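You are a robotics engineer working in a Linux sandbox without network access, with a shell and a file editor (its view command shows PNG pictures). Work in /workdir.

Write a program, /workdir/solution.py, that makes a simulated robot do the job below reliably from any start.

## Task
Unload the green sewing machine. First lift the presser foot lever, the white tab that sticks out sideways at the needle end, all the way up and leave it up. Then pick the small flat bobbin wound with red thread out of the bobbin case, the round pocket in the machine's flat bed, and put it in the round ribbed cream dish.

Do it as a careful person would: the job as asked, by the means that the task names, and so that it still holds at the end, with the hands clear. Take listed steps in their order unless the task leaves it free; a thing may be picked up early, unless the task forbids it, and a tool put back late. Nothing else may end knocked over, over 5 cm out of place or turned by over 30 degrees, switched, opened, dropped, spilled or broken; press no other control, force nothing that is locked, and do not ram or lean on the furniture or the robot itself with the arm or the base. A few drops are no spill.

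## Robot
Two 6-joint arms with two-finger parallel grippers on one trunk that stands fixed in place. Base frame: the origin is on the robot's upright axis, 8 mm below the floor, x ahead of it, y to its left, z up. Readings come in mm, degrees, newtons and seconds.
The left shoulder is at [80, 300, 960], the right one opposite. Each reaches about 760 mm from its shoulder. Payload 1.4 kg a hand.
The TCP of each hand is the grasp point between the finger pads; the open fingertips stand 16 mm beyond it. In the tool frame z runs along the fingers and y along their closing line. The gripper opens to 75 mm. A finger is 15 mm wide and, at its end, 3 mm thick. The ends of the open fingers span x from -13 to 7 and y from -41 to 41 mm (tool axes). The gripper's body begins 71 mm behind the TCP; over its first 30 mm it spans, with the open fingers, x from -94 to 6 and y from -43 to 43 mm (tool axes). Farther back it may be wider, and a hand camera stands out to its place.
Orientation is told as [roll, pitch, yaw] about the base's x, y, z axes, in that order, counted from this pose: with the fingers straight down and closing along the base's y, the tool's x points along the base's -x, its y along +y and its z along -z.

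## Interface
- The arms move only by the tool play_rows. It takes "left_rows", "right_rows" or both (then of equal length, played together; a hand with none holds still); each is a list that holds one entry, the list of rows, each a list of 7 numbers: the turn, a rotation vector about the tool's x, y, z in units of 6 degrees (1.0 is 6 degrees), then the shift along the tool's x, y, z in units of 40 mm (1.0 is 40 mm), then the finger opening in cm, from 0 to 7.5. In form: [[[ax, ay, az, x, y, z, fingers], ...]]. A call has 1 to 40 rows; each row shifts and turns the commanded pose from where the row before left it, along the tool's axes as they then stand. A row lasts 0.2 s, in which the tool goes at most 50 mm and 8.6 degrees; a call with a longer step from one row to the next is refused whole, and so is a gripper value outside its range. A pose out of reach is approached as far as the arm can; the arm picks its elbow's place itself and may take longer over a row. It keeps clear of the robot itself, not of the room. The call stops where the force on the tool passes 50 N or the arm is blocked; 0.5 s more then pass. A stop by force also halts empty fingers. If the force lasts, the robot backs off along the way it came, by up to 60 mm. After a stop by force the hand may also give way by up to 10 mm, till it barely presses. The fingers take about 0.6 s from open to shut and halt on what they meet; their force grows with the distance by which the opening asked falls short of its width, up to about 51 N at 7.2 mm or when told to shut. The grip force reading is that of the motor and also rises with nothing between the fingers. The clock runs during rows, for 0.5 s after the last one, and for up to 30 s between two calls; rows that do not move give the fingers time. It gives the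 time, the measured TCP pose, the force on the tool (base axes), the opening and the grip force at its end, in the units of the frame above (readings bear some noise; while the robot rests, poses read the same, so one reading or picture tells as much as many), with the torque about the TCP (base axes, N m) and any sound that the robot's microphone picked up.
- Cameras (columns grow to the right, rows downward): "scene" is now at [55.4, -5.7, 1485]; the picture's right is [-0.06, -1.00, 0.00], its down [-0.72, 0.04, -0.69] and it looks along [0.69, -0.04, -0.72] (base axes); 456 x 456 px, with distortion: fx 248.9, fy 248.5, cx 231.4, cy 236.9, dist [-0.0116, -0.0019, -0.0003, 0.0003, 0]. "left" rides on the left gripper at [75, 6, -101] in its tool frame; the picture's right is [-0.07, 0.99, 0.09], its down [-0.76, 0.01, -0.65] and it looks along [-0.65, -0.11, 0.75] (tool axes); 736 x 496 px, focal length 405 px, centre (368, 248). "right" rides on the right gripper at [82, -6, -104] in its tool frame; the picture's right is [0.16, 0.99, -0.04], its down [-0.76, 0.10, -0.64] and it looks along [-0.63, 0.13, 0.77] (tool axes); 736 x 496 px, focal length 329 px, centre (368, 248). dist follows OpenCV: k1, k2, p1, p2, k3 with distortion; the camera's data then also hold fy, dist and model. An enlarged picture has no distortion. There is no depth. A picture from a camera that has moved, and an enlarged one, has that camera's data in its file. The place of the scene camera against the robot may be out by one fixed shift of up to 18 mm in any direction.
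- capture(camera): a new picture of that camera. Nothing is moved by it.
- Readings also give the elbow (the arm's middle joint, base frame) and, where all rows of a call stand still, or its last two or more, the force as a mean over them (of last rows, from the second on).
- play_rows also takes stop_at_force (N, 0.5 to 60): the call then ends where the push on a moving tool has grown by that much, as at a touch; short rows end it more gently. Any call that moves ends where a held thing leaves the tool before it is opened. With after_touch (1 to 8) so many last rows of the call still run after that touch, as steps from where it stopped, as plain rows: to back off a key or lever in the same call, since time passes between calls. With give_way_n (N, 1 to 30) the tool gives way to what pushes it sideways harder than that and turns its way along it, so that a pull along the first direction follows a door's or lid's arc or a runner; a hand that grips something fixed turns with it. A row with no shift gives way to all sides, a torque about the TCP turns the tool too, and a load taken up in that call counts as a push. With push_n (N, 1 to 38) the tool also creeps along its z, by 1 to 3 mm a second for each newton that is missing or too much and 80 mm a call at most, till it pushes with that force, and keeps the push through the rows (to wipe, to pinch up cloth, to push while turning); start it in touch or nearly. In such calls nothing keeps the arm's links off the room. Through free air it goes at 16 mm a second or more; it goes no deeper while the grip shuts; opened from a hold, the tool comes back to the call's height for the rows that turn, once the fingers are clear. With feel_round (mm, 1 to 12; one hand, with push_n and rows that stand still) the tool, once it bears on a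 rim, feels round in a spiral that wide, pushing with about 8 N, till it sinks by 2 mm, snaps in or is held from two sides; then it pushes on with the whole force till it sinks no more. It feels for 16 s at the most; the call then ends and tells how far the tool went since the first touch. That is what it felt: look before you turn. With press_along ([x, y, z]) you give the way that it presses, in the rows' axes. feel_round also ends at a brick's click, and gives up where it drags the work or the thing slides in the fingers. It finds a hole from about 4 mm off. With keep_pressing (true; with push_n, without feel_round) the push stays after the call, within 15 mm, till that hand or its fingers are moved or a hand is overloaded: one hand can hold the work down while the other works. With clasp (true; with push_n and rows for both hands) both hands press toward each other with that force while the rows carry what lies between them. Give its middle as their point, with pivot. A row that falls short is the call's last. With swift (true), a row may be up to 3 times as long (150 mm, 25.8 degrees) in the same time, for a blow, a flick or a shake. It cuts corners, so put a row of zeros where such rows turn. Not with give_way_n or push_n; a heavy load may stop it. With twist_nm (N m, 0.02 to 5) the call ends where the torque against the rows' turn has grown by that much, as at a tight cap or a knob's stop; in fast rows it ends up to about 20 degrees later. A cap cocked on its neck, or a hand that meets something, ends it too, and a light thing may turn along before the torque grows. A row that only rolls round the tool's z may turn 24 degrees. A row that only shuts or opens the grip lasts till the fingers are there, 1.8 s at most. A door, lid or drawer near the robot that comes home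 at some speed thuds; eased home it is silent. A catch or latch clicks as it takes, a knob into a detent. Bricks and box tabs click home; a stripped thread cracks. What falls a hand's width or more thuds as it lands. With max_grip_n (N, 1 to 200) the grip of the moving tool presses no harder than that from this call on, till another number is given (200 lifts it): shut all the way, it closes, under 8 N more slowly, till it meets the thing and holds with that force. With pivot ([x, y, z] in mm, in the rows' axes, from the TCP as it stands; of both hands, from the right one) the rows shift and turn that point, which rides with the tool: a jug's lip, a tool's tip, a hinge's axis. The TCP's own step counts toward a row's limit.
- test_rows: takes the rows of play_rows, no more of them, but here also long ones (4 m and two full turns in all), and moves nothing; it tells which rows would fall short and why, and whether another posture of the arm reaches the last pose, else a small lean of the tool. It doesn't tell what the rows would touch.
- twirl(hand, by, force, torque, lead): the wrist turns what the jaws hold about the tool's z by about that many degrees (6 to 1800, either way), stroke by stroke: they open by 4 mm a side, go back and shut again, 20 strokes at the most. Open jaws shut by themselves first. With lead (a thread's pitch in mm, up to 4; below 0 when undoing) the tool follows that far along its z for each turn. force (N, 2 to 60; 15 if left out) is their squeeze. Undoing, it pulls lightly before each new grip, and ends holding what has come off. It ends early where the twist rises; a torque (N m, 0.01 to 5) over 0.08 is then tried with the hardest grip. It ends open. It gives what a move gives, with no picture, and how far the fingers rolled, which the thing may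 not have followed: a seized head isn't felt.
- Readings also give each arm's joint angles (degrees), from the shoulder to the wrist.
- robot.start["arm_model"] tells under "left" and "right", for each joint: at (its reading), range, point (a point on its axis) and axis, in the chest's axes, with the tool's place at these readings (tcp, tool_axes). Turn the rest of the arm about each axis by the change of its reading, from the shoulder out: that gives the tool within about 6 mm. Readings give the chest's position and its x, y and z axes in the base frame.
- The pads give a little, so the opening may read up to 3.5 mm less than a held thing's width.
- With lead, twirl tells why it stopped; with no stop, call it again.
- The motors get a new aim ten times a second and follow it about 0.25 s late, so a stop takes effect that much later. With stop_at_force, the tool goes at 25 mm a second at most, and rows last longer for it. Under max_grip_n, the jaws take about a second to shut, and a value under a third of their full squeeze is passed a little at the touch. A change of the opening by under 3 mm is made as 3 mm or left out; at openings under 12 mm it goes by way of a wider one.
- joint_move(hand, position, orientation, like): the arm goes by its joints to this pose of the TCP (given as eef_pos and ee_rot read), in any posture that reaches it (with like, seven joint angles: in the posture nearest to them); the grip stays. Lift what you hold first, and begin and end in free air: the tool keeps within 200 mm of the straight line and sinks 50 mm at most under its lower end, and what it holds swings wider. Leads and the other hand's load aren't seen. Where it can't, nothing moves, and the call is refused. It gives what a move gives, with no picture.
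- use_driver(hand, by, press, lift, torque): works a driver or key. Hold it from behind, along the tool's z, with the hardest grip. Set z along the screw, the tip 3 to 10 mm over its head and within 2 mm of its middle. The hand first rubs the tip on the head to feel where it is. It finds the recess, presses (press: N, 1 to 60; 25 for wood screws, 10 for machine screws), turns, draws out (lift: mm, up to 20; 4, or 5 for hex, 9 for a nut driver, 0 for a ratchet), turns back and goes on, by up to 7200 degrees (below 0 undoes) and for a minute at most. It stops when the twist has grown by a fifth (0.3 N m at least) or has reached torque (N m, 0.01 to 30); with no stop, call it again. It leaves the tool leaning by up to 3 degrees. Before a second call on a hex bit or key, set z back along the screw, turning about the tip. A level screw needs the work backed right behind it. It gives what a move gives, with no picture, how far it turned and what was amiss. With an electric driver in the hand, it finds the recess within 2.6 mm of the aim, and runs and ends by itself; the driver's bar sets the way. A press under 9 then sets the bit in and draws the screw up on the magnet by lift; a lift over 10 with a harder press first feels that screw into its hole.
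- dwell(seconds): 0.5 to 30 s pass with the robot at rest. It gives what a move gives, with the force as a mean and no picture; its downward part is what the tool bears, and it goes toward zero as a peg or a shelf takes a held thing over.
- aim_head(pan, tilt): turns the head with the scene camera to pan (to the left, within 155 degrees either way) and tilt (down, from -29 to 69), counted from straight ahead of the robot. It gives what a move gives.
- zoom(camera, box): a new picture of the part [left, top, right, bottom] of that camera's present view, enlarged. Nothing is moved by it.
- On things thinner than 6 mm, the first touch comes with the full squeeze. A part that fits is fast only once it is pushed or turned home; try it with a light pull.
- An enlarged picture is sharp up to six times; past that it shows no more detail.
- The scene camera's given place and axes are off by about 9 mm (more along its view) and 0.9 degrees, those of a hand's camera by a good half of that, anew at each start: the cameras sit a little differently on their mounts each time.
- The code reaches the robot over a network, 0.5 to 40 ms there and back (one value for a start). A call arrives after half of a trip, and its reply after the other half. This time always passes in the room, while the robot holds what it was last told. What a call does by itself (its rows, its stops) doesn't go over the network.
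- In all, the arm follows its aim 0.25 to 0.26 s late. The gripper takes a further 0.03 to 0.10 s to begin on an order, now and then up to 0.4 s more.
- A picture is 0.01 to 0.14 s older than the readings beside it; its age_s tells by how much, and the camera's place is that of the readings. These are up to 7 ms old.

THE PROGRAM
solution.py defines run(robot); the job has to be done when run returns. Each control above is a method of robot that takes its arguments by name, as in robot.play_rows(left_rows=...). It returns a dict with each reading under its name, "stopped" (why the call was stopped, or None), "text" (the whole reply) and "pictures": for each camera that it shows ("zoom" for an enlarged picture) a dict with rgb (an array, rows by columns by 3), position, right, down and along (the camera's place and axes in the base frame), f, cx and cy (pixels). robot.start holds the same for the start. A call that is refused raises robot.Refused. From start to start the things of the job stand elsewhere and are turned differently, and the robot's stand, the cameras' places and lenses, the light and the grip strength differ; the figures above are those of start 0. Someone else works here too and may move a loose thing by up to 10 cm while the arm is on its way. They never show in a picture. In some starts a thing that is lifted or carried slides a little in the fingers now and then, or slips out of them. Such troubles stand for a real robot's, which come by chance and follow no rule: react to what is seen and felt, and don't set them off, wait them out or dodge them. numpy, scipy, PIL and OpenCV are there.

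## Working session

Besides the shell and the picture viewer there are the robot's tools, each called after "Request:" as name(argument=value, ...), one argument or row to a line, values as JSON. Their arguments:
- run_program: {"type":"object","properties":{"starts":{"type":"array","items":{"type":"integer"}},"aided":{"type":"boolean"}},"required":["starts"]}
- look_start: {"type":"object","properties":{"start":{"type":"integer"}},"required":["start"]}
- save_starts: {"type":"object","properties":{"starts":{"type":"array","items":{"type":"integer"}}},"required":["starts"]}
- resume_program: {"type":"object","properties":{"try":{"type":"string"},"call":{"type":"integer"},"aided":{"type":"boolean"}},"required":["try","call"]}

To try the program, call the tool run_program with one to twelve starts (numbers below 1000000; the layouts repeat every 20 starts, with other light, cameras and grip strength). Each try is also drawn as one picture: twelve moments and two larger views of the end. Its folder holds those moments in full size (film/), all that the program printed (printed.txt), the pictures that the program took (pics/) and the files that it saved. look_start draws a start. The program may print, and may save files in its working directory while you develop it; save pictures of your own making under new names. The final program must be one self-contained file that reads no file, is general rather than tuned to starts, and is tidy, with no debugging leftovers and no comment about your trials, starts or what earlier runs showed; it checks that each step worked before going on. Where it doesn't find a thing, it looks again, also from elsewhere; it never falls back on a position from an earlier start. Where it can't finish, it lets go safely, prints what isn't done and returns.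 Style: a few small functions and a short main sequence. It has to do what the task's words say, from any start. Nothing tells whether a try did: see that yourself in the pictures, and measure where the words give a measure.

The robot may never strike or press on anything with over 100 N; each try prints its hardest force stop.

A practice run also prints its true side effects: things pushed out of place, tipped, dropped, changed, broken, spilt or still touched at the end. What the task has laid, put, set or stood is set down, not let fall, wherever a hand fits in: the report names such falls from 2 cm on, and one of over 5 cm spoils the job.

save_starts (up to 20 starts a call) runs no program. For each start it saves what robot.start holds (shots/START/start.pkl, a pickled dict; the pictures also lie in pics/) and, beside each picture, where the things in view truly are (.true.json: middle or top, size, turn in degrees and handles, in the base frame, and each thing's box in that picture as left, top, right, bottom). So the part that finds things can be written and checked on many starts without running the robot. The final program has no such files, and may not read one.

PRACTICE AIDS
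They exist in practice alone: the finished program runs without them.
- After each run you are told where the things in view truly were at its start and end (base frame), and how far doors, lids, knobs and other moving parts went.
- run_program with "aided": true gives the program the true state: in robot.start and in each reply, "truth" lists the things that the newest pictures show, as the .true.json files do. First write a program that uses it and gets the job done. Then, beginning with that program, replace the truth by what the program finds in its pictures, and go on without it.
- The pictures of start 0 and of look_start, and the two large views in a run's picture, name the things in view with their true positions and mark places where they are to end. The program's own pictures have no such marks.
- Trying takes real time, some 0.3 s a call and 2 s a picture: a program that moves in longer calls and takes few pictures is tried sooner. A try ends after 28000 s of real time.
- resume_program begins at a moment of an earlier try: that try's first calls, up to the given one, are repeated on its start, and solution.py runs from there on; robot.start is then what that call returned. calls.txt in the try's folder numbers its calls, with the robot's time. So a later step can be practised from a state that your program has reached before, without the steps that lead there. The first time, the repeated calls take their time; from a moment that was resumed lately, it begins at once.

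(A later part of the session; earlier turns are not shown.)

View /workdir/v/a.png

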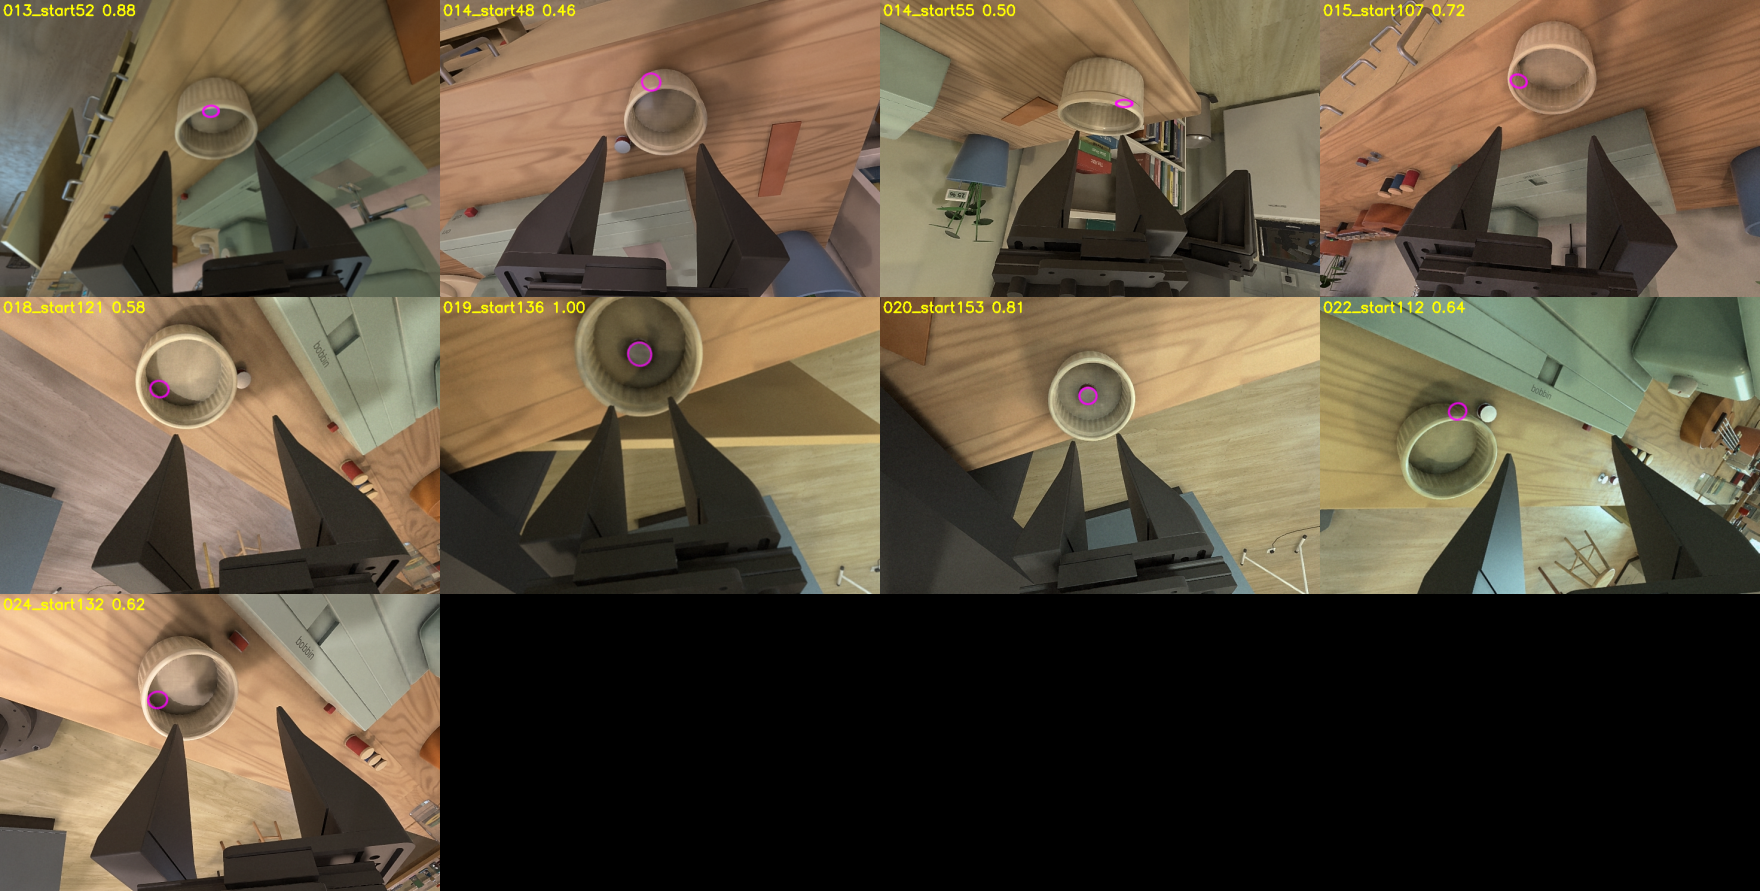

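```bash
cd /workdir && wc -l main.py && sed -n 1,330p main.py
```

```text
948 main.py
"""Unload the sewing machine: raise the presser foot lever, then move the bobbin to the dish.

Things are found by fitting their outlines to colour edges. The arms are soft and their readings
are off, so each approach is measured anew by the hand's camera, against the fingertips.
Lengths are in mm, angles in degrees. The machine's own frame has its origin on the table under
the middle of the bed, x toward its back, y toward the needle end and z up.
"""
import functools
import itertools
from collections import namedtuple

import cv2
import numpy as np
from scipy.spatial.transform import Rotation

UP = np.array([0.0, 0.0, 1.0])

# The robot. Shapes of the hand are in tool axes; balls are (x, y, z, radius).
ARM_BASE = {"left": np.array([60.0, 300.0, 960.0]), "right": np.array([60.0, -300.0, 960.0])}
SHOULDER_OUT, UPPER_ARM, FOREARM, WRIST_LINK, ELBOW_KINK = 20.0, 264.0, 252.3, 73.9, 13.76
JOINT_LOW, JOINT_HIGH = np.array([-120, -35, 24, -83, -80, -113]), np.array([120, 115, 170, 83, 80, 113])
FINGERS_DOWN = np.diag([-1.0, 1.0, -1.0])
WRIST, CAMERA = np.array([-43.9, 0.0, -166.4]), np.array([84.0, 0.0, -106.0])
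DRAWN_BACK = {"left": np.array([20.0, -13, 134, 50, 0, 0]), "right": np.array([-20.0, -13, 134, 50, 0, 0])}
FINGER_EDGE = np.array([(-17, 0, 1), (-4, 0, 16), (6.2, 0, 16), (6.8, 2.7, 16), (5.8, 7.6, -8)])
FINGER_HULL = np.array([*itertools.product((-5, 8), (-1, 4), [17]), *itertools.product((-70, 10), (-1, 28), [-72])])
PALM_HULL = np.array([*itertools.product((-94, 10), (-50, 50), (-101, -64))])
FINGER_BALLS = np.array([(0, 21, 9, 5), (0, 22, -14, 7), (-4, 23, -40, 11), (-42, 23, -40, 8),
                         (-4, 36, -76, 10), (-84, 36, -76, 10)])
HAND_BALLS = np.array([*FINGER_BALLS, *FINGER_BALLS * [1, -1, 1, 1],
                       (*CAMERA, 20), (35, 0, -110, 10), (-44, 0, -115, 36), (-44, 0, -166, 40)])

# The machine in its own frame. Boxes are (low corner, high corner, rounding).
BODY = [((-135, -190, 0), (-50, 190, 60), 1), ((-65, -190, 0), (135, 190, 60), 6),
        ((-30, -190, 185), (70, 140, 255), 14), ((-35, -190, 55), (75, -90, 200), 14),
        ((-25, 75, 135), (65, 140, 200), 10)]
NEEDLE_ZONE = ((-25, 75, 60), (65, 140, 135), 0)
BED_HALF, BED_TOP = np.array([135, 190]), 60
BED_INLAYS = [((-50, 75), (40, 135)), ((-113, -3), (-87, 23))]
TAB, TAB_TRAVEL = np.array([17.0, 165.0, 110.0]), 13
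LEVER = [((-10, -12, -5), (10, 12, 5), 3), ((-3, -45, -3), (3, -10, 3), 2.5)]
POCKET, RED_SWITCH = np.array([-100.0, 10.0, 60.0]), np.array([-141.0, -145.0, 18.0])
TABLE_HEIGHT = 780

# The bobbin and the dish; the dish's (radius, height) are scaled to what is seen.
THREAD_RADIUS, FLANGE_RADIUS, THREAD_HALF = 9.55, 10.35, 5
DISH_FOOT, DISH_RIM, DISH_MOUTH, SET_DOWN_HEIGHT = (41, 1), (45, 45), (41.5, 45), 18

# Weights of log red, green and blue under which a thing stands out from what is around it.
GREEN, RED, CREAM = np.array([(-8, 8, 0), (2, -3, 1), (-5, 2, 5)], np.float32)

# A way to hold the hand: the tool's point that is aimed, its roll, its possible and best lean, and axes to shun.
Grip = namedtuple("Grip", "point roll leans best_lean shunned", defaults=[()])
WEDGE = Grip(np.array([-2.0, 0.0, 10.0]), -90, range(66, 80, 2), 72)
PINCH = Grip(np.array([2.0, 0.0, 13.0]), 0, range(10, 68, 2), 20)
PEEK = Grip(np.array([5.0, 0.0, 110.0]), 80, range(0, 68, 4), -40)


class Trouble(Exception):
    """A step did not work."""


# ---------------------------------------------------------------- geometry

def unit(vectors):
    return vectors / np.linalg.norm(vectors, axis=-1, keepdims=True)


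def turn(vector):
    return Rotation.from_rotvec(vector, degrees=True).as_matrix()


def turn_of(matrix):
    return Rotation.from_matrix(matrix).as_rotvec(degrees=True)


def bearing(vector):
    return np.degrees(np.arctan2(vector[1], vector[0]))


def attitude(yaw, lean, roll=0):
    """Tool axes with the fingers leaning from straight down toward the bearing yaw."""
    return turn(yaw * UP) @ turn([0, -lean, 0]) @ FINGERS_DOWN @ turn(roll * UP)


def grid(reaches, steps):
    return np.array([*itertools.product(*(np.arange(-r, r + 0.1, s) for r, s in zip(reaches, steps)))])


class Pose:
    def __init__(self, place, axes):
        self.place, self.axes = np.array(place, float), axes

    def at(self, points):
        return np.asarray(points) @ self.axes.T + self.place

    def own(self, points):
        return (points - self.place) @ np.linalg.inv(self.axes).T

    def moved(self, shift):
        return Pose(self.place + shift, self.axes)

    def pinned(self, spot, place):
        """Shifted so that one of its own spots lies at a place."""
        return self.moved(place - self.at(spot))

    def backed(self, back, up):
        return self.moved(up * UP - back * self.axes[:, 2])


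def chain(side, joints):
    """Shoulder, elbow, knuckle and wrist of an arm, and its tool's axes."""
    swing = turn(joints[0] * UP)
    slopes = np.radians([90, joints[1], joints[1:3].sum() - ELBOW_KINK, joints[1:4].sum()])
    links = np.c_[np.sin(slopes), np.zeros(4), np.cos(slopes)] * np.c_[[SHOULDER_OUT, UPPER_ARM, FOREARM, WRIST_LINK]]
    hand = Rotation.from_euler("YXZ", [joints[1:4].sum(), -joints[4], joints[5]], degrees=True)
    return ARM_BASE[side] + np.cumsum(links @ swing.T, axis=0), swing @ hand.as_matrix()


def tool_pose(side, joints):
    points, axes = chain(side, joints)
    return Pose(points[-1] - axes @ WRIST, axes)


def joints_for(side, tool):
    wrist = tool.at(WRIST) - ARM_BASE[side]
    swing = turn(bearing(wrist) * UP)
    slope, aside, roll = Rotation.from_matrix(swing.T @ tool.axes).as_euler("YXZ", degrees=True)
    out, _, high = wrist @ swing - turn([0, slope, 0])[:, 2] * WRIST_LINK - [SHOULDER_OUT, 0, 0]
    bend = np.arccos(np.clip((out**2 + high**2 - UPPER_ARM**2 - FOREARM**2) / (2 * UPPER_ARM * FOREARM), -1, 1))
    bend = max(bend, np.radians(JOINT_LOW[2] - ELBOW_KINK))
    shoulder = np.degrees(np.arctan2(out, high) - np.angle(UPPER_ARM + FOREARM * np.exp(1j * bend)))
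    elbow = np.degrees(bend) + ELBOW_KINK
    return np.array([bearing(wrist), shoulder, elbow, slope % 360 - shoulder - elbow, -aside, roll])


def above(side, tool, height):
    """A pose about height above another with the elbow bent alike, so that the arm's errors are alike too."""
    joints = joints_for(side, tool)
    shoulder, _, knuckle, _ = chain(side, joints)[0]
    lift = np.degrees(height / np.hypot(*(knuckle - shoulder)[:2]))
    return tool_pose(side, joints + [0, -lift, 0, lift, 0, 0])


# ---------------------------------------------------------------- outlines
# An outline is a function of the eye's place in the thing's frame. It gives very short strokes
# (pairs of points) that run clockwise round the thing as the eye sees it.

def strokes(corners, spacing=np.inf, least=1):
    found = []
    for start, end in itertools.pairwise(np.array(corners, float)):
        count = int(np.linalg.norm(end - start) / spacing) + least
        points = start + (end - start) * np.c_[np.arange(count) + 0.5] / count
        found.append(np.stack([points, points + unit(end - start) / 100], axis=1))
    return np.concatenate(found)


@functools.cache
def box_edges(low, high, rounding):
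    """Strokes both ways along each edge of a box, and the sides of the box that meet there."""
    edges, sides = [], []
    for start, end in itertools.permutations(grid((1, 1, 1), (2, 2, 2)), 2):
        if (start != end).sum() == 1:
            edges.append(strokes([np.where(signs > 0, high, low) - signs * rounding for signs in (start, end)], 1.5))
            sides += [start + end] * len(edges[-1])
    return np.concatenate(edges), np.array(sides)


def box_outline(eye, box):
    edges, sides = box_edges(*box)
    outward = unit(np.cross(edges[:, 1] - edges[:, 0], edges[:, 0] - eye))
    return (edges + box[2] * outward[:, None])[(outward * sides >= 0).all(axis=1)]


def first_hit(eye, points):
    """The share of the way to each point at which the line of sight meets the machine."""
    hits = []
    for low, high, rounding in BODY:
        faces = np.array([low, high]) + np.c_[[1, -1]] * (0.43 * rounding + 0.3)
        shares = (faces[:, None] - eye) / (points - eye)
        enter, leave = shares.min(axis=0).max(axis=1), shares.max(axis=0).min(axis=1)
        hits.append(np.where((enter < leave) & (leave > 0), enter, np.inf))
    return np.min(hits, axis=0)


def machine_outline(eye):
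    def in_sight(parts, share):
        shape = np.concatenate(parts)
        cells = np.round(unit(shape[:, 0] - eye) * 100) @ [1, 1e3, 1e6]
        shape = shape[np.unique(cells, return_index=True)[1]]
        return shape[first_hit(eye, shape[:, 0]) >= share]

    inlays = [strokes(np.c_[[a, c, c, a, a], [b, b, d, d, b], [BED_TOP] * 5], 1) for (a, b), (c, d) in BED_INLAYS]
    return np.concatenate([in_sight([box_outline(eye, box) for box in BODY], np.inf), in_sight(inlays, 1)])


def lever_outline(eye):
    return np.concatenate([box_outline(eye, box) for box in LEVER])


def half_ring(eye, radius, height, near=True):
    angles = np.linspace(0, 2 * np.pi, 72, endpoint=False)[:, None] + [0, 1e-3]
    ring = np.stack([radius * np.cos(angles), radius * np.sin(angles), np.full_like(angles, height)], axis=-1)
    return ring[(ring[:, 0, :2] @ eye[:2] > radius**2) == near]


def flanks(eye, foot, top):
    """The two straight sides of a cone, given (radius, height) at its foot and top."""
    ends = np.array([(top[0], 0, top[1]), (foot[0], 0, foot[1])])
    aside = np.degrees(np.arccos(min(1, top[0] / np.hypot(*eye[:2]))))
    return [strokes(ends[::sign] @ turn((bearing(eye) + sign * aside) * UP).T, least=16) for sign in (-1, 1)]


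def thread_outline(eye, sunk):
    """The red band of the bobbin; of one sunk in the pocket, its upper half."""
    ends = [half_ring(eye, FLANGE_RADIUS if sign * eye[2] > THREAD_HALF else THREAD_RADIUS, sign * THREAD_HALF)[:, ::sign]
            for sign in ((1,) if sunk else (1, -1))]
    return np.concatenate(ends + flanks(eye, (THREAD_RADIUS, -1 if sunk else -4), (THREAD_RADIUS, 3)))


def flange_outline(eye):
    return np.concatenate([half_ring(eye, FLANGE_RADIUS, 0, near) for near in (True, False)])


def dish_outline(eye):
    """The dish against the table; from close by, also the inner edge of its near rim."""
    arcs = [half_ring(eye, *DISH_RIM, near=False)[:, ::-1], half_ring(eye, *DISH_FOOT)[:, ::-1]]
    if np.linalg.norm(eye) < 400:
        arcs.append(half_ring(eye, *DISH_MOUTH))
    return np.concatenate(arcs + flanks(eye, DISH_FOOT, DISH_RIM))


# ---------------------------------------------------------------- seeing

class View:
    """A picture, as logarithms of its colours, with its camera."""

    def __init__(self, picture, camera_error=0):
        self.eye = np.array(picture["position"]) + camera_error
        self.axes = np.array([picture[name] for name in ("right", "down", "along")])
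        self.f, self.centre = picture["f"], np.array([picture["cx"], picture["cy"]]) - 0.5
        self.size = np.array(picture["rgb"].shape[1::-1])
        self.colours = np.log(cv2.GaussianBlur(picture["rgb"].astype(np.float32), (0, 0), 0.8) + 10)

    def pixel(self, points):
        seen = (points - self.eye) @ self.axes.T
        return seen[..., :2] / np.maximum(seen[..., 2:], 1) * self.f + self.centre

    def box(self, point, radius):
        """The part of the picture that holds a ball."""
        share = np.clip(2 * radius * self.f / ((point - self.eye) @ self.axes[2]) / self.size[1], 1 / 6, 1)
        corner = np.clip(self.pixel(point) - share * self.size / 2, 0, (1 - share) * self.size)
        return np.r_[corner, corner + share * self.size].astype(int).tolist()

    def blank(self, points):
        cv2.fillConvexPoly(self.colours, cv2.convexHull(self.pixel(points).astype(np.int32)), (np.nan,) * 3)

    def edge(self, shape):
        """Pixels and outward normals of strokes."""
        ends = self.pixel(shape)
        return ends[..., 0, :], unit(ends[..., 1, :] - ends[..., 0, :])[..., ::-1] * [1, -1]

    def contrast(self, pixels, normals, tint):
        """How much more of the tint there is inside than outside; without one, any change of colour."""
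        inside, outside = (cv2.remap(self.colours, (pixels + sign * normals).astype(np.float32), None,
                                     cv2.INTER_LINEAR, borderValue=(np.nan,) * 3) for sign in (-1, 1))
        return 3 * np.linalg.norm(inside - outside, axis=-1) if tint is None else (inside - outside) @ tint


def best(found):
    return max(found, key=lambda scored: scored[0])


def leading(found, count):
    return [pose for _, pose in sorted(found, key=lambda scored: -scored[0])[:count]]


def search(view, outline, tint, guess, shifts, span, share_in_sight=1):
    """Score and pose of the shift that gives an outline most contrast, taken span pixels to each side."""
    shape = guess.at(outline(guess.own(view.eye)))
    shape = shape[(np.abs(view.pixel(shape[:, 0]) / view.size - 0.5) < 0.8).all(axis=1)]
    if len(shape) < 20:
        return 0, guess
    pixels, normals = view.edge(shape[::len(shape) // 150 + 1] + shifts[:, None, None])
    found = np.tanh(view.contrast(pixels, normals * span, tint))
    scores = np.nansum(found, axis=1) / np.isfinite(found).sum(axis=1).clip(share_in_sight * found.shape[1])
    return scores.max(), guess.moved(shifts[scores.argmax()])


def nearest_edges(view, shape, tint, span):
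    """For each stroke the strongest edge within span pixels: its pixel, normal and weight (NaN out of sight)."""
    pixels, normals = view.edge(shape)
    steps = np.linspace(-span, span, 2 * int(2 * span) + 1)
    found = view.contrast(pixels[:, None] + normals[:, None] * steps[:, None], 1.5 * normals[:, None], tint)
    hidden = np.isnan(found[:, len(steps) // 2])
    found = np.nan_to_num(found).clip(0) * (1 - (steps / span) ** 4 / 2)
    weights = np.where(hidden, np.nan, np.tanh(1.5 * found.max(axis=1)) ** 2)
    return pixels + normals * steps[found.argmax(axis=1), None], normals, weights


def fit(view, outline, tint, guess, spans, shift=30, tilt=0, spin=0, stretch=0):
    """Pull an outline onto the edges near it; gives the share of it that lies on one, and the pose.

    The last four tell how far the guess may be off (mm, degrees, percent of width and height).
    """
    def posed(change):
        return Pose(guess.place + change[:3], turn(change[3:6]) @ guess.axes * (1 + change[[6, 6, 7]] / 100))

    def misses(change):
        return ((view.pixel(posed(change).at(shape[:, 0])) - edges) * normals).sum(axis=1) / span * 4

    prior = 1 / (np.r_[np.broadcast_to(shift, 3), tilt, tilt, spin, stretch, stretch] + 1e-3) ** 2
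    change = np.zeros(8)
    for span in spans:
        shape = outline(posed(change).own(view.eye))
        if len(shape) < 20:
            return 0, guess
        edges, normals, weights = nearest_edges(view, posed(change).at(shape), tint, span)
        for _ in range(4):
            miss = misses(change)
            slopes = np.array([misses(change + step) - miss for step in np.eye(8) / 100]) * 100
            trusted = slopes * np.nan_to_num(weights) / (1 + miss**2) ** 2 / 10
            change = change - np.linalg.solve(trusted @ slopes.T + np.diag(prior), trusted @ miss + prior * change)
    on_edge = (np.abs(misses(change)) < 2) & (weights > 0.15)
    return on_edge.sum() / max(np.isfinite(weights).sum(), 40), posed(change)


def find_machine(view):
    """The machine anywhere on the table."""
    starts = [search(view, machine_outline, GREEN, Pose([x, y, TABLE_HEIGHT], turn(yaw * UP)),
```

```bash
cd /workdir && sed -n 330,660p main.py
```

```text
    starts = [search(view, machine_outline, GREEN, Pose([x, y, TABLE_HEIGHT], turn(yaw * UP)),
                     grid((120, 120, 0), (20, 20, 1)), view.f / 60)
              for x in (550, 810) for y in (-390, -130, 130, 390) for yaw in range(-110, 111, 10)]
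    return best(fit(view, machine_outline, GREEN, start, (8, 5, 3, 3), spin=10) for start in leading(starts, 4))


def find_machine_near(view, guess, spot):
    """The machine from close by, where the guess may be shifted and tipped about one of its spots."""
    def outline(eye):
        return machine_outline(eye + spot) - spot

    place, shifts = guess.at(spot), grid((54, 54, 0), (6, 6, 1)) @ view.axes
    rough = [Pose(place + depth * unit(place - view.eye), turn(tip) @ guess.axes)
             for tip in [np.zeros(3), *grid((3, 3, 3), (6, 6, 6))] for depth in (-25, 0, 25)]
    starts = [search(view, outline, GREEN, pose, shifts, view.f / 30, share_in_sight=0.4)[1] for pose in rough]
    score, pose = best(fit(view, outline, GREEN, start, (24, 16, 12, 8, 5, 3), tilt=6, spin=6) for start in starts)
    return score, pose.pinned(spot, pose.place)


def find_fingers(view, tool, width):
    edge = FINGER_EDGE + [0, width / 2, 0]
    shape = np.concatenate([strokes(edge, least=15), strokes(edge[::-1] * [1, -1, 1], least=15)])
    _, start = search(view, lambda eye: shape, None, tool, grid((14, 14, 24), (1, 1, 4)) @ view.axes, view.f / 200)
    return fit(view, lambda eye: shape, None, start, view.f / np.array([120, 140, 200, 280, 350]), 10, 0.3, 0.3)


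def lever_rise(view, machine):
    """How far the lever stands above its lowest place."""
    shifts = (grid((0, 2, 10), (1, 1, 0.5)) + TAB_TRAVEL / 2 * UP) @ machine.axes.T
    _, lever = search(view, lever_outline, None, Pose(machine.at(TAB), machine.axes), shifts, 1.5)
    return machine.own(lever.place)[2] - TAB[2]


def find_bobbin(view, machine, spot):
    """The bobbin near a spot: seated in the pocket, lying flat, or standing on its rim."""
    def attempt(axes, sunk, tilt):
        outline = functools.partial(thread_outline, sunk=sunk)
        shifts = grid((10, 10, 16), (1, 1, 8)) @ [*view.axes[:2], unit(place - view.eye)]
        _, start = search(view, outline, RED, Pose(place, axes), shifts, view.f / 150)
        return fit(view, outline, RED, start, view.f / np.array([90, 120, 140, 200, 280, 350]), 30, tilt, tilt)

    place = red_near(view, machine.at(spot))
    found = attempt(machine.axes, np.linalg.norm(spot - POCKET) < 22, 1)
    if found[0] > 0.7:
        return found
    return best([found] + [attempt(machine.axes @ turn(yaw * UP) @ turn([tip, 0, 0]), False, 20)
                           for tip in (25, 90) for yaw in range(0, 360, 30)])


def find_dish(view, guess, reaches, sizes=(1,), **slack):
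    """The dish within about reaches (along its x, y, z) of a guess."""
    pixels_per_mm = view.f / np.linalg.norm(guess.place - view.eye)
    shifts = grid((22.5, 22.5, reaches[2]), (5, 5, 12)) @ guess.axes.T
    starts = [search(view, dish_outline, CREAM, Pose(guess.at(tile), guess.axes * size), shifts, 3 * pixels_per_mm + 1)
              for tile in grid((*reaches[:2], 0), (50, 50, 1)) for size in sizes]
    spans = np.maximum(2, pixels_per_mm * np.array([7, 5, 3.5, 2.5, 2]))
    return best(fit(view, dish_outline, CREAM, start, spans, **slack) for start in leading(starts, 12))


def find_dish_near(view, guess, reach):
    """The dish from close by: where it was thought to be, or within about reach of that."""
    return best([fit(view, dish_outline, None, guess, (8, 6, 5), tilt=3, stretch=1),
                 find_dish(view, guess, (reach, reach, 48), tilt=3, stretch=1)])


def red_patches(view):
    """For each red patch its line of sight, as long as the focal length, and its width in pixels."""
    redness = view.colours @ RED
    redness -= np.nanpercentile(redness, 80)
    _, labels, boxes, centres = cv2.connectedComponentsWithStats(np.uint8(redness > 0.5))
    return [(np.r_[centres[label] - view.centre, view.f] @ view.axes, boxes[label, 2:4].max())
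            for label in np.unique(labels[redness > 0.72])]


def reds_at_height(view, frame, height):
    """Red things as small as the bobbin, taken to lie at a height in some frame; gives their places in it."""
    eye, spots = frame.own(view.eye), []
    for ray, width in red_patches(view):
        ray = frame.own(view.eye + ray) - eye
        mm_per_pixel = (height - eye[2]) / ray[2]
        if 6 < width * mm_per_pixel < 32:
            spots.append(eye + ray * mm_per_pixel)
    return spots


def bobbin_in_dish(view, dish):
    """Whether the dish shows the red thread or, from close by, the bobbin's round top."""
    if any(np.hypot(*spot[:2]) < DISH_MOUTH[0] for spot in reds_at_height(view, dish, DISH_MOUTH[1])):
        return True
    _, start = search(view, flange_outline, None, Pose(dish.at(18 * UP), np.eye(3)), grid((32, 32, 0), (1, 1, 1)), 1.5)
    return np.linalg.norm(dish.place - view.eye) < 400 and fit(view, flange_outline, None, start, (3, 2), 5)[0] > 0.65


def resting(spot):
    """Where the bobbin would lie on the bed or the table under a spot."""
    return np.r_[spot[:2], THREAD_HALF + BED_TOP * (np.abs(spot[:2]) < BED_HALF).all()]


def red_spots(view, machine):
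    """Where small red things lie on the bed or the table, in the machine's frame."""
    eye = machine.own(view.eye)
    spots = [spot + 0.8 * THREAD_RADIUS * unit((spot - eye) * [1, 1, 0])
             for level in (BED_TOP, 0) for spot in reds_at_height(view, machine, level + THREAD_HALF)]
    return [spot for spot in spots if np.allclose(spot, resting(spot)) and np.linalg.norm(spot - RED_SWITCH) > 40
            and first_hit(eye, spot[None])[0] > 1]


def red_near(view, point):
    """The place nearest to a point that lies in line with a small red thing."""
    scaled = [(ray, width, ray @ (point - view.eye) / (ray @ ray)) for ray, width in red_patches(view)]
    places = [view.eye + ray * scale for ray, width, scale in scaled if 8 < width * scale < 32]
    return min((place for place in places if np.linalg.norm(place - point) < 50),
               key=lambda place: np.linalg.norm(place - point), default=point)


# ---------------------------------------------------------------- planning

def dish_gaps(points, dish):
    beside = np.linalg.norm((points - dish.place)[:, :2], axis=1) - DISH_RIM[0] * dish.axes[0, 0]
    return np.hypot(beside, (points[:, 2] - DISH_RIM[1] * dish.axes[2, 2]).clip(0))


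def gaps(side, joints, machine, dish=None, floor=0):
    """Room between parts of the arm and a floor, whatever stands behind the tab, the machine and the dish."""
    (_, elbow, knuckle, wrist), axes = chain(side, joints)
    motor = wrist - 60 * (axes @ turn(-joints[5] * UP))[:, 0]
    points = machine.own(np.vstack([wrist + (HAND_BALLS[:, :3] - WRIST) @ axes.T, motor, knuckle, (knuckle + elbow) / 2]))
    found = [points[:, 2] - floor, 50 - points[:, 0], *([dish_gaps(points, dish)] if dish else [])]
    for low, high, _ in [*BODY, NEEDLE_ZONE]:
        outside = np.maximum(low - points, points - high)
        found.append(np.linalg.norm(outside.clip(0), axis=1) + outside.max(axis=1).clip(max=0))
    return np.min(found, axis=0) - np.r_[HAND_BALLS[:, 3], 36, 45, 50]


def strain(side, tool):
    """How near a pose brings the joints to their ends, or past them."""
    joints = joints_for(side, tool)
    tight = np.exp(-np.minimum(joints - JOINT_LOW, JOINT_HIGH - joints).clip(-30) / 6).sum()
    return 2 * tight + np.linalg.norm(tool_pose(side, joints.clip(JOINT_LOW, JOINT_HIGH)).place - tool.place)


def plan_grip(side, machine, spot, grip, dish=None):
    """Score and pose of the handiest way to bring the grip's point to a spot of the machine's frame."""
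    def scored(swerve, lean):
        axes = machine.axes @ attitude(ahead + swerve, lean, grip.roll)
        tool = Pose(machine.at(spot) - axes @ grip.point, axes)
        close = np.exp(-gaps(side, joints_for(side, tool), machine, dish) / 9).sum()
        if dish:
            line_of_sight = machine.own(tool.at(np.linspace(grip.point, CAMERA, 20)))
            close += np.exp(1 - dish_gaps(line_of_sight, dish).min() / 9)
            close += 3 * (first_hit(line_of_sight[-1], spot[None] + 10 * UP)[0] < 1)
        awkward = swerve**2 / 30 + ahead**2 / 10 + (lean - grip.best_lean) ** 2 / 3
        awkward += sum(600 * np.exp(-3 * np.square(axes - shunned).sum()) for shunned in grip.shunned)
        return -(200 * max(strain(side, tool), strain(side, tool.backed(40, 0))) + 700 * close + awkward), tool

    ahead = bearing(spot - machine.own(ARM_BASE[side]))
    return best(scored(swerve, lean) for swerve in range(-72, 73, 4) for lean in grip.leans)


def plan_route(side, machine, start, end):
    """Joint angles on a level way from start to end, raised or drawn forward as far as the machine requires."""
    def via(share, height, forward):
        place = np.r_[((1 - share) * ends[0] + share * ends[1])[:2], height]
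        clear_of_trunk = np.hypot(*(place - ARM_BASE[side])[:2]) > 300
        axes = tool_pose(side, (1 - share) * start + share * end).axes
        return joints_for(side, Pose(place - forward * clear_of_trunk * machine.axes[:, 0], axes))

    def scored(up, forward):
        vias = [via(share, ends[:, 2].max() + up, forward).clip(JOINT_LOW, JOINT_HIGH) for share in (0, 0.5, 1)]
        least = [np.min([gaps(side, joints, machine, floor=DISH_RIM[1]) for joints in np.linspace(*leg, 10)], axis=0)
                 for leg in itertools.pairwise([start, *vias, end])]
        return -(np.square((margins - least).clip(0)).sum() + 3 * (up + forward)), [*vias, end]

    margins = np.r_[np.where(HAND_BALLS[:, 2] > -50, 35, 60), 60, 60, 60]
    ends = np.array([tool_pose(side, joints).place for joints in (start, end)])
    return best(scored(up, forward) for up in (0, 30, 70, 130) for forward in (0, 30, 60, 100))[1]


# ---------------------------------------------------------------- the robot

def require(condition, complaint):
    if not condition:
        raise Trouble(complaint)


def otherwise(found, least, fallback):
    return found[1] if found[0] >= least else fallback


def trusted(found, least, name):
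    require(found[0] >= least, f"the {name} was not found")
    return found[1]


class Arm:
    """One arm, led by its joint angles so that their friction can be made up for."""

    def __init__(self, robot, side):
        self.robot, self.side, self.reply = robot, side, robot.start
        self.home = self.command = self.goal = self.joints
        self.heading = np.zeros(6)
        self.opening = 60
        self.camera_error, self.camera_score = np.zeros(3), 0

    @property
    def tool(self):
        turned = Rotation.from_euler("xyz", self.reply[f"{self.side}_ee_rot"], degrees=True)
        return Pose(self.reply[f"{self.side}_eef_pos"], turned.as_matrix() @ FINGERS_DOWN)

    @property
    def joints(self):
        return joints_for(self.side, self.tool)

    @property
    def width(self):
        return self.reply[f"{self.side}_gripper_width"]

    def lead(self):
        """How far the command has to lie ahead of the goal, for the way each joint last went."""
        load = np.linalg.norm((tool_pose(self.side, self.goal).place - ARM_BASE[self.side])[:2]) / 720
        return [0, -0.3 * load, 0.3, -0.2, 0, 0] + self.heading * [0.15, 0.15 + 0.7 * load, 0.35, 0.35, 0.25, 0.25]

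    def send(self, commands, rest):
        """Play joint commands, then rest for some rows."""
        rows = []
        for joints in commands:
            start, self.command = tool_pose(self.side, self.command), joints.clip(JOINT_LOW, JOINT_HIGH)
            end = tool_pose(self.side, self.command)
            twist, shift = turn_of(start.axes.T @ end.axes), start.own(end.place)
            count = int(max(np.linalg.norm(shift) / 45, np.linalg.norm(twist) / 8)) + 1
            rows += [[*twist / count / 6, *shift @ turn(twist * done / count) / count / 40] for done in range(count)]
        rows = [[*map(float, row), self.opening / 10] for row in rows + [[0] * 6] * rest]
        for first in range(0, len(rows), 40):
            self.reply = self.robot.play_rows(**{f"{self.side}_rows": [rows[first:first + 40]]})
            if self.reply["stopped"] or "out of reach" in self.reply["text"]:
                self.command = self.goal = self.joints
                raise Trouble(self.reply["stopped"] or "a pose was out of reach")

    def follow(self, goals, rest=2):
        commands = []
        for goal in np.clip(goals, JOINT_LOW, JOINT_HIGH):
            count = int(np.linalg.norm((goal - self.goal) / [4, 4, 6.5, 8, 8, 10])) + 1
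            for joints in np.linspace(self.goal, goal, count + 1)[1:]:
                self.heading, self.goal = np.clip(self.heading + 10 * (joints - self.goal), -1, 1), joints
                commands.append(joints + self.lead())
        self.send(commands, rest)

    def travel(self, machine, tool):
        self.follow(plan_route(self.side, machine, self.goal, joints_for(self.side, tool).clip(JOINT_LOW, JOINT_HIGH)))
        require(np.linalg.norm(self.tool.place - tool.place) < 50, "the hand did not get where it was sent")

    def line(self, tool, step=10):
        start = tool_pose(self.side, self.goal)
        twist, shift = turn_of(start.axes.T @ tool.axes), tool.place - start.place
        count = int(max(np.linalg.norm(shift) / step, np.linalg.norm(twist) / 6)) + 1
        self.follow([joints_for(self.side, Pose(start.place + shift * share, start.axes @ turn(twist * share)))
                     for share in np.linspace(0, 1, count + 1)[1:]])

    def reach(self, tool):
        """Go straight to a pose in free air and take out the error that is left."""
        self.line(tool)
        require(np.linalg.norm(self.tool.place - tool.place) < 20, "the hand did not get where it was sent")
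        for _ in range(3):
            if np.linalg.norm((self.tool.place - tool_pose(self.side, self.goal).place) * [1, 1, 0.6]) < 1.5:
                break
            error, lead = self.goal - self.joints, self.lead()
            if self.goal[2] < 40:  # a nearly straight elbow leaves its error to its neighbours
                error += error[2] * np.array([0, 0.5, -1, 0.5, 0, 0])
            self.heading = np.clip(self.heading + 5 * error, -1, 1)
            self.send([self.command + 0.8 * error + self.lead() - lead], rest=1)

    def rise(self, height):
        self.line(tool_pose(self.side, self.goal).backed(0, height))

    def fingers(self, opening):
        self.opening = opening
        self.send([], rest=2)

    def holds_bobbin(self):
        return self.opening == 0 and 7 < self.width < 26

    def look(self, point=None, radius=None, with_hand=False):
        """A picture from the hand, enlarged round a point if one is given; the hand itself is blanked out."""
        error = self.tool.axes @ self.camera_error
        view = View(self.robot.capture(camera=self.side)["pictures"][self.side], error)
        if point is not None:
            view = View(self.robot.zoom(camera=self.side, box=view.box(point, radius))["pictures"]["zoom"], error)
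        if not with_hand:
            finger = FINGER_HULL + [0, self.width / 2, 0]
            for hull in (finger, finger * [1, -1, 1], PALM_HULL):
                view.blank(self.tool.at(hull))
        return view

    def calibrate(self):
        """Measure where the camera truly sits by the open fingers in its picture."""
        if self.camera_score < 0.9:
            score, seen = find_fingers(self.look(self.tool.place, 40, with_hand=True), self.tool, self.width)
            if score > max(self.camera_score, 0.55):
                self.camera_error, self.camera_score = self.camera_error - self.tool.own(seen.place), score
        require(self.camera_score > 0, "the fingertips were not found")


class Room:
    """The arms and what is known: the machine in the base frame, all else in the machine's frame."""

    def __init__(self, robot):
        self.robot = robot
        self.arms = [Arm(robot, side) for side in ARM_BASE]
        self.camera_error = np.zeros(3)
        self.machine = self.dish = self.other_reds = None
        self.bobbin = self.taken_from = POCKET
        self.failed_grips = []

    def zoom(self, box):
        return View(self.robot.zoom(camera="scene", box=box)["pictures"]["zoom"], self.camera_error)

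    def overview(self):
        return self.zoom([0, 0, *self.robot.start["pictures"]["scene"]["rgb"].shape[1::-1]])

    def calibrate(self, machine, spot):
        """Bring the head camera most of the way into line with a hand's close look at a spot of the machine."""
        shift = 0.75 * (machine.at(spot) - self.machine.at(spot))
        self.machine, self.camera_error = self.machine.moved(shift), self.camera_error + shift

    def dish_by(self, machine):
        return Pose(machine.at(self.dish.place), machine.axes @ self.dish.axes)

    def carrier(self):
        return next((arm for arm in self.arms if arm.holds_bobbin()), None)

    def handiest_arm(self, spot, grip):
```

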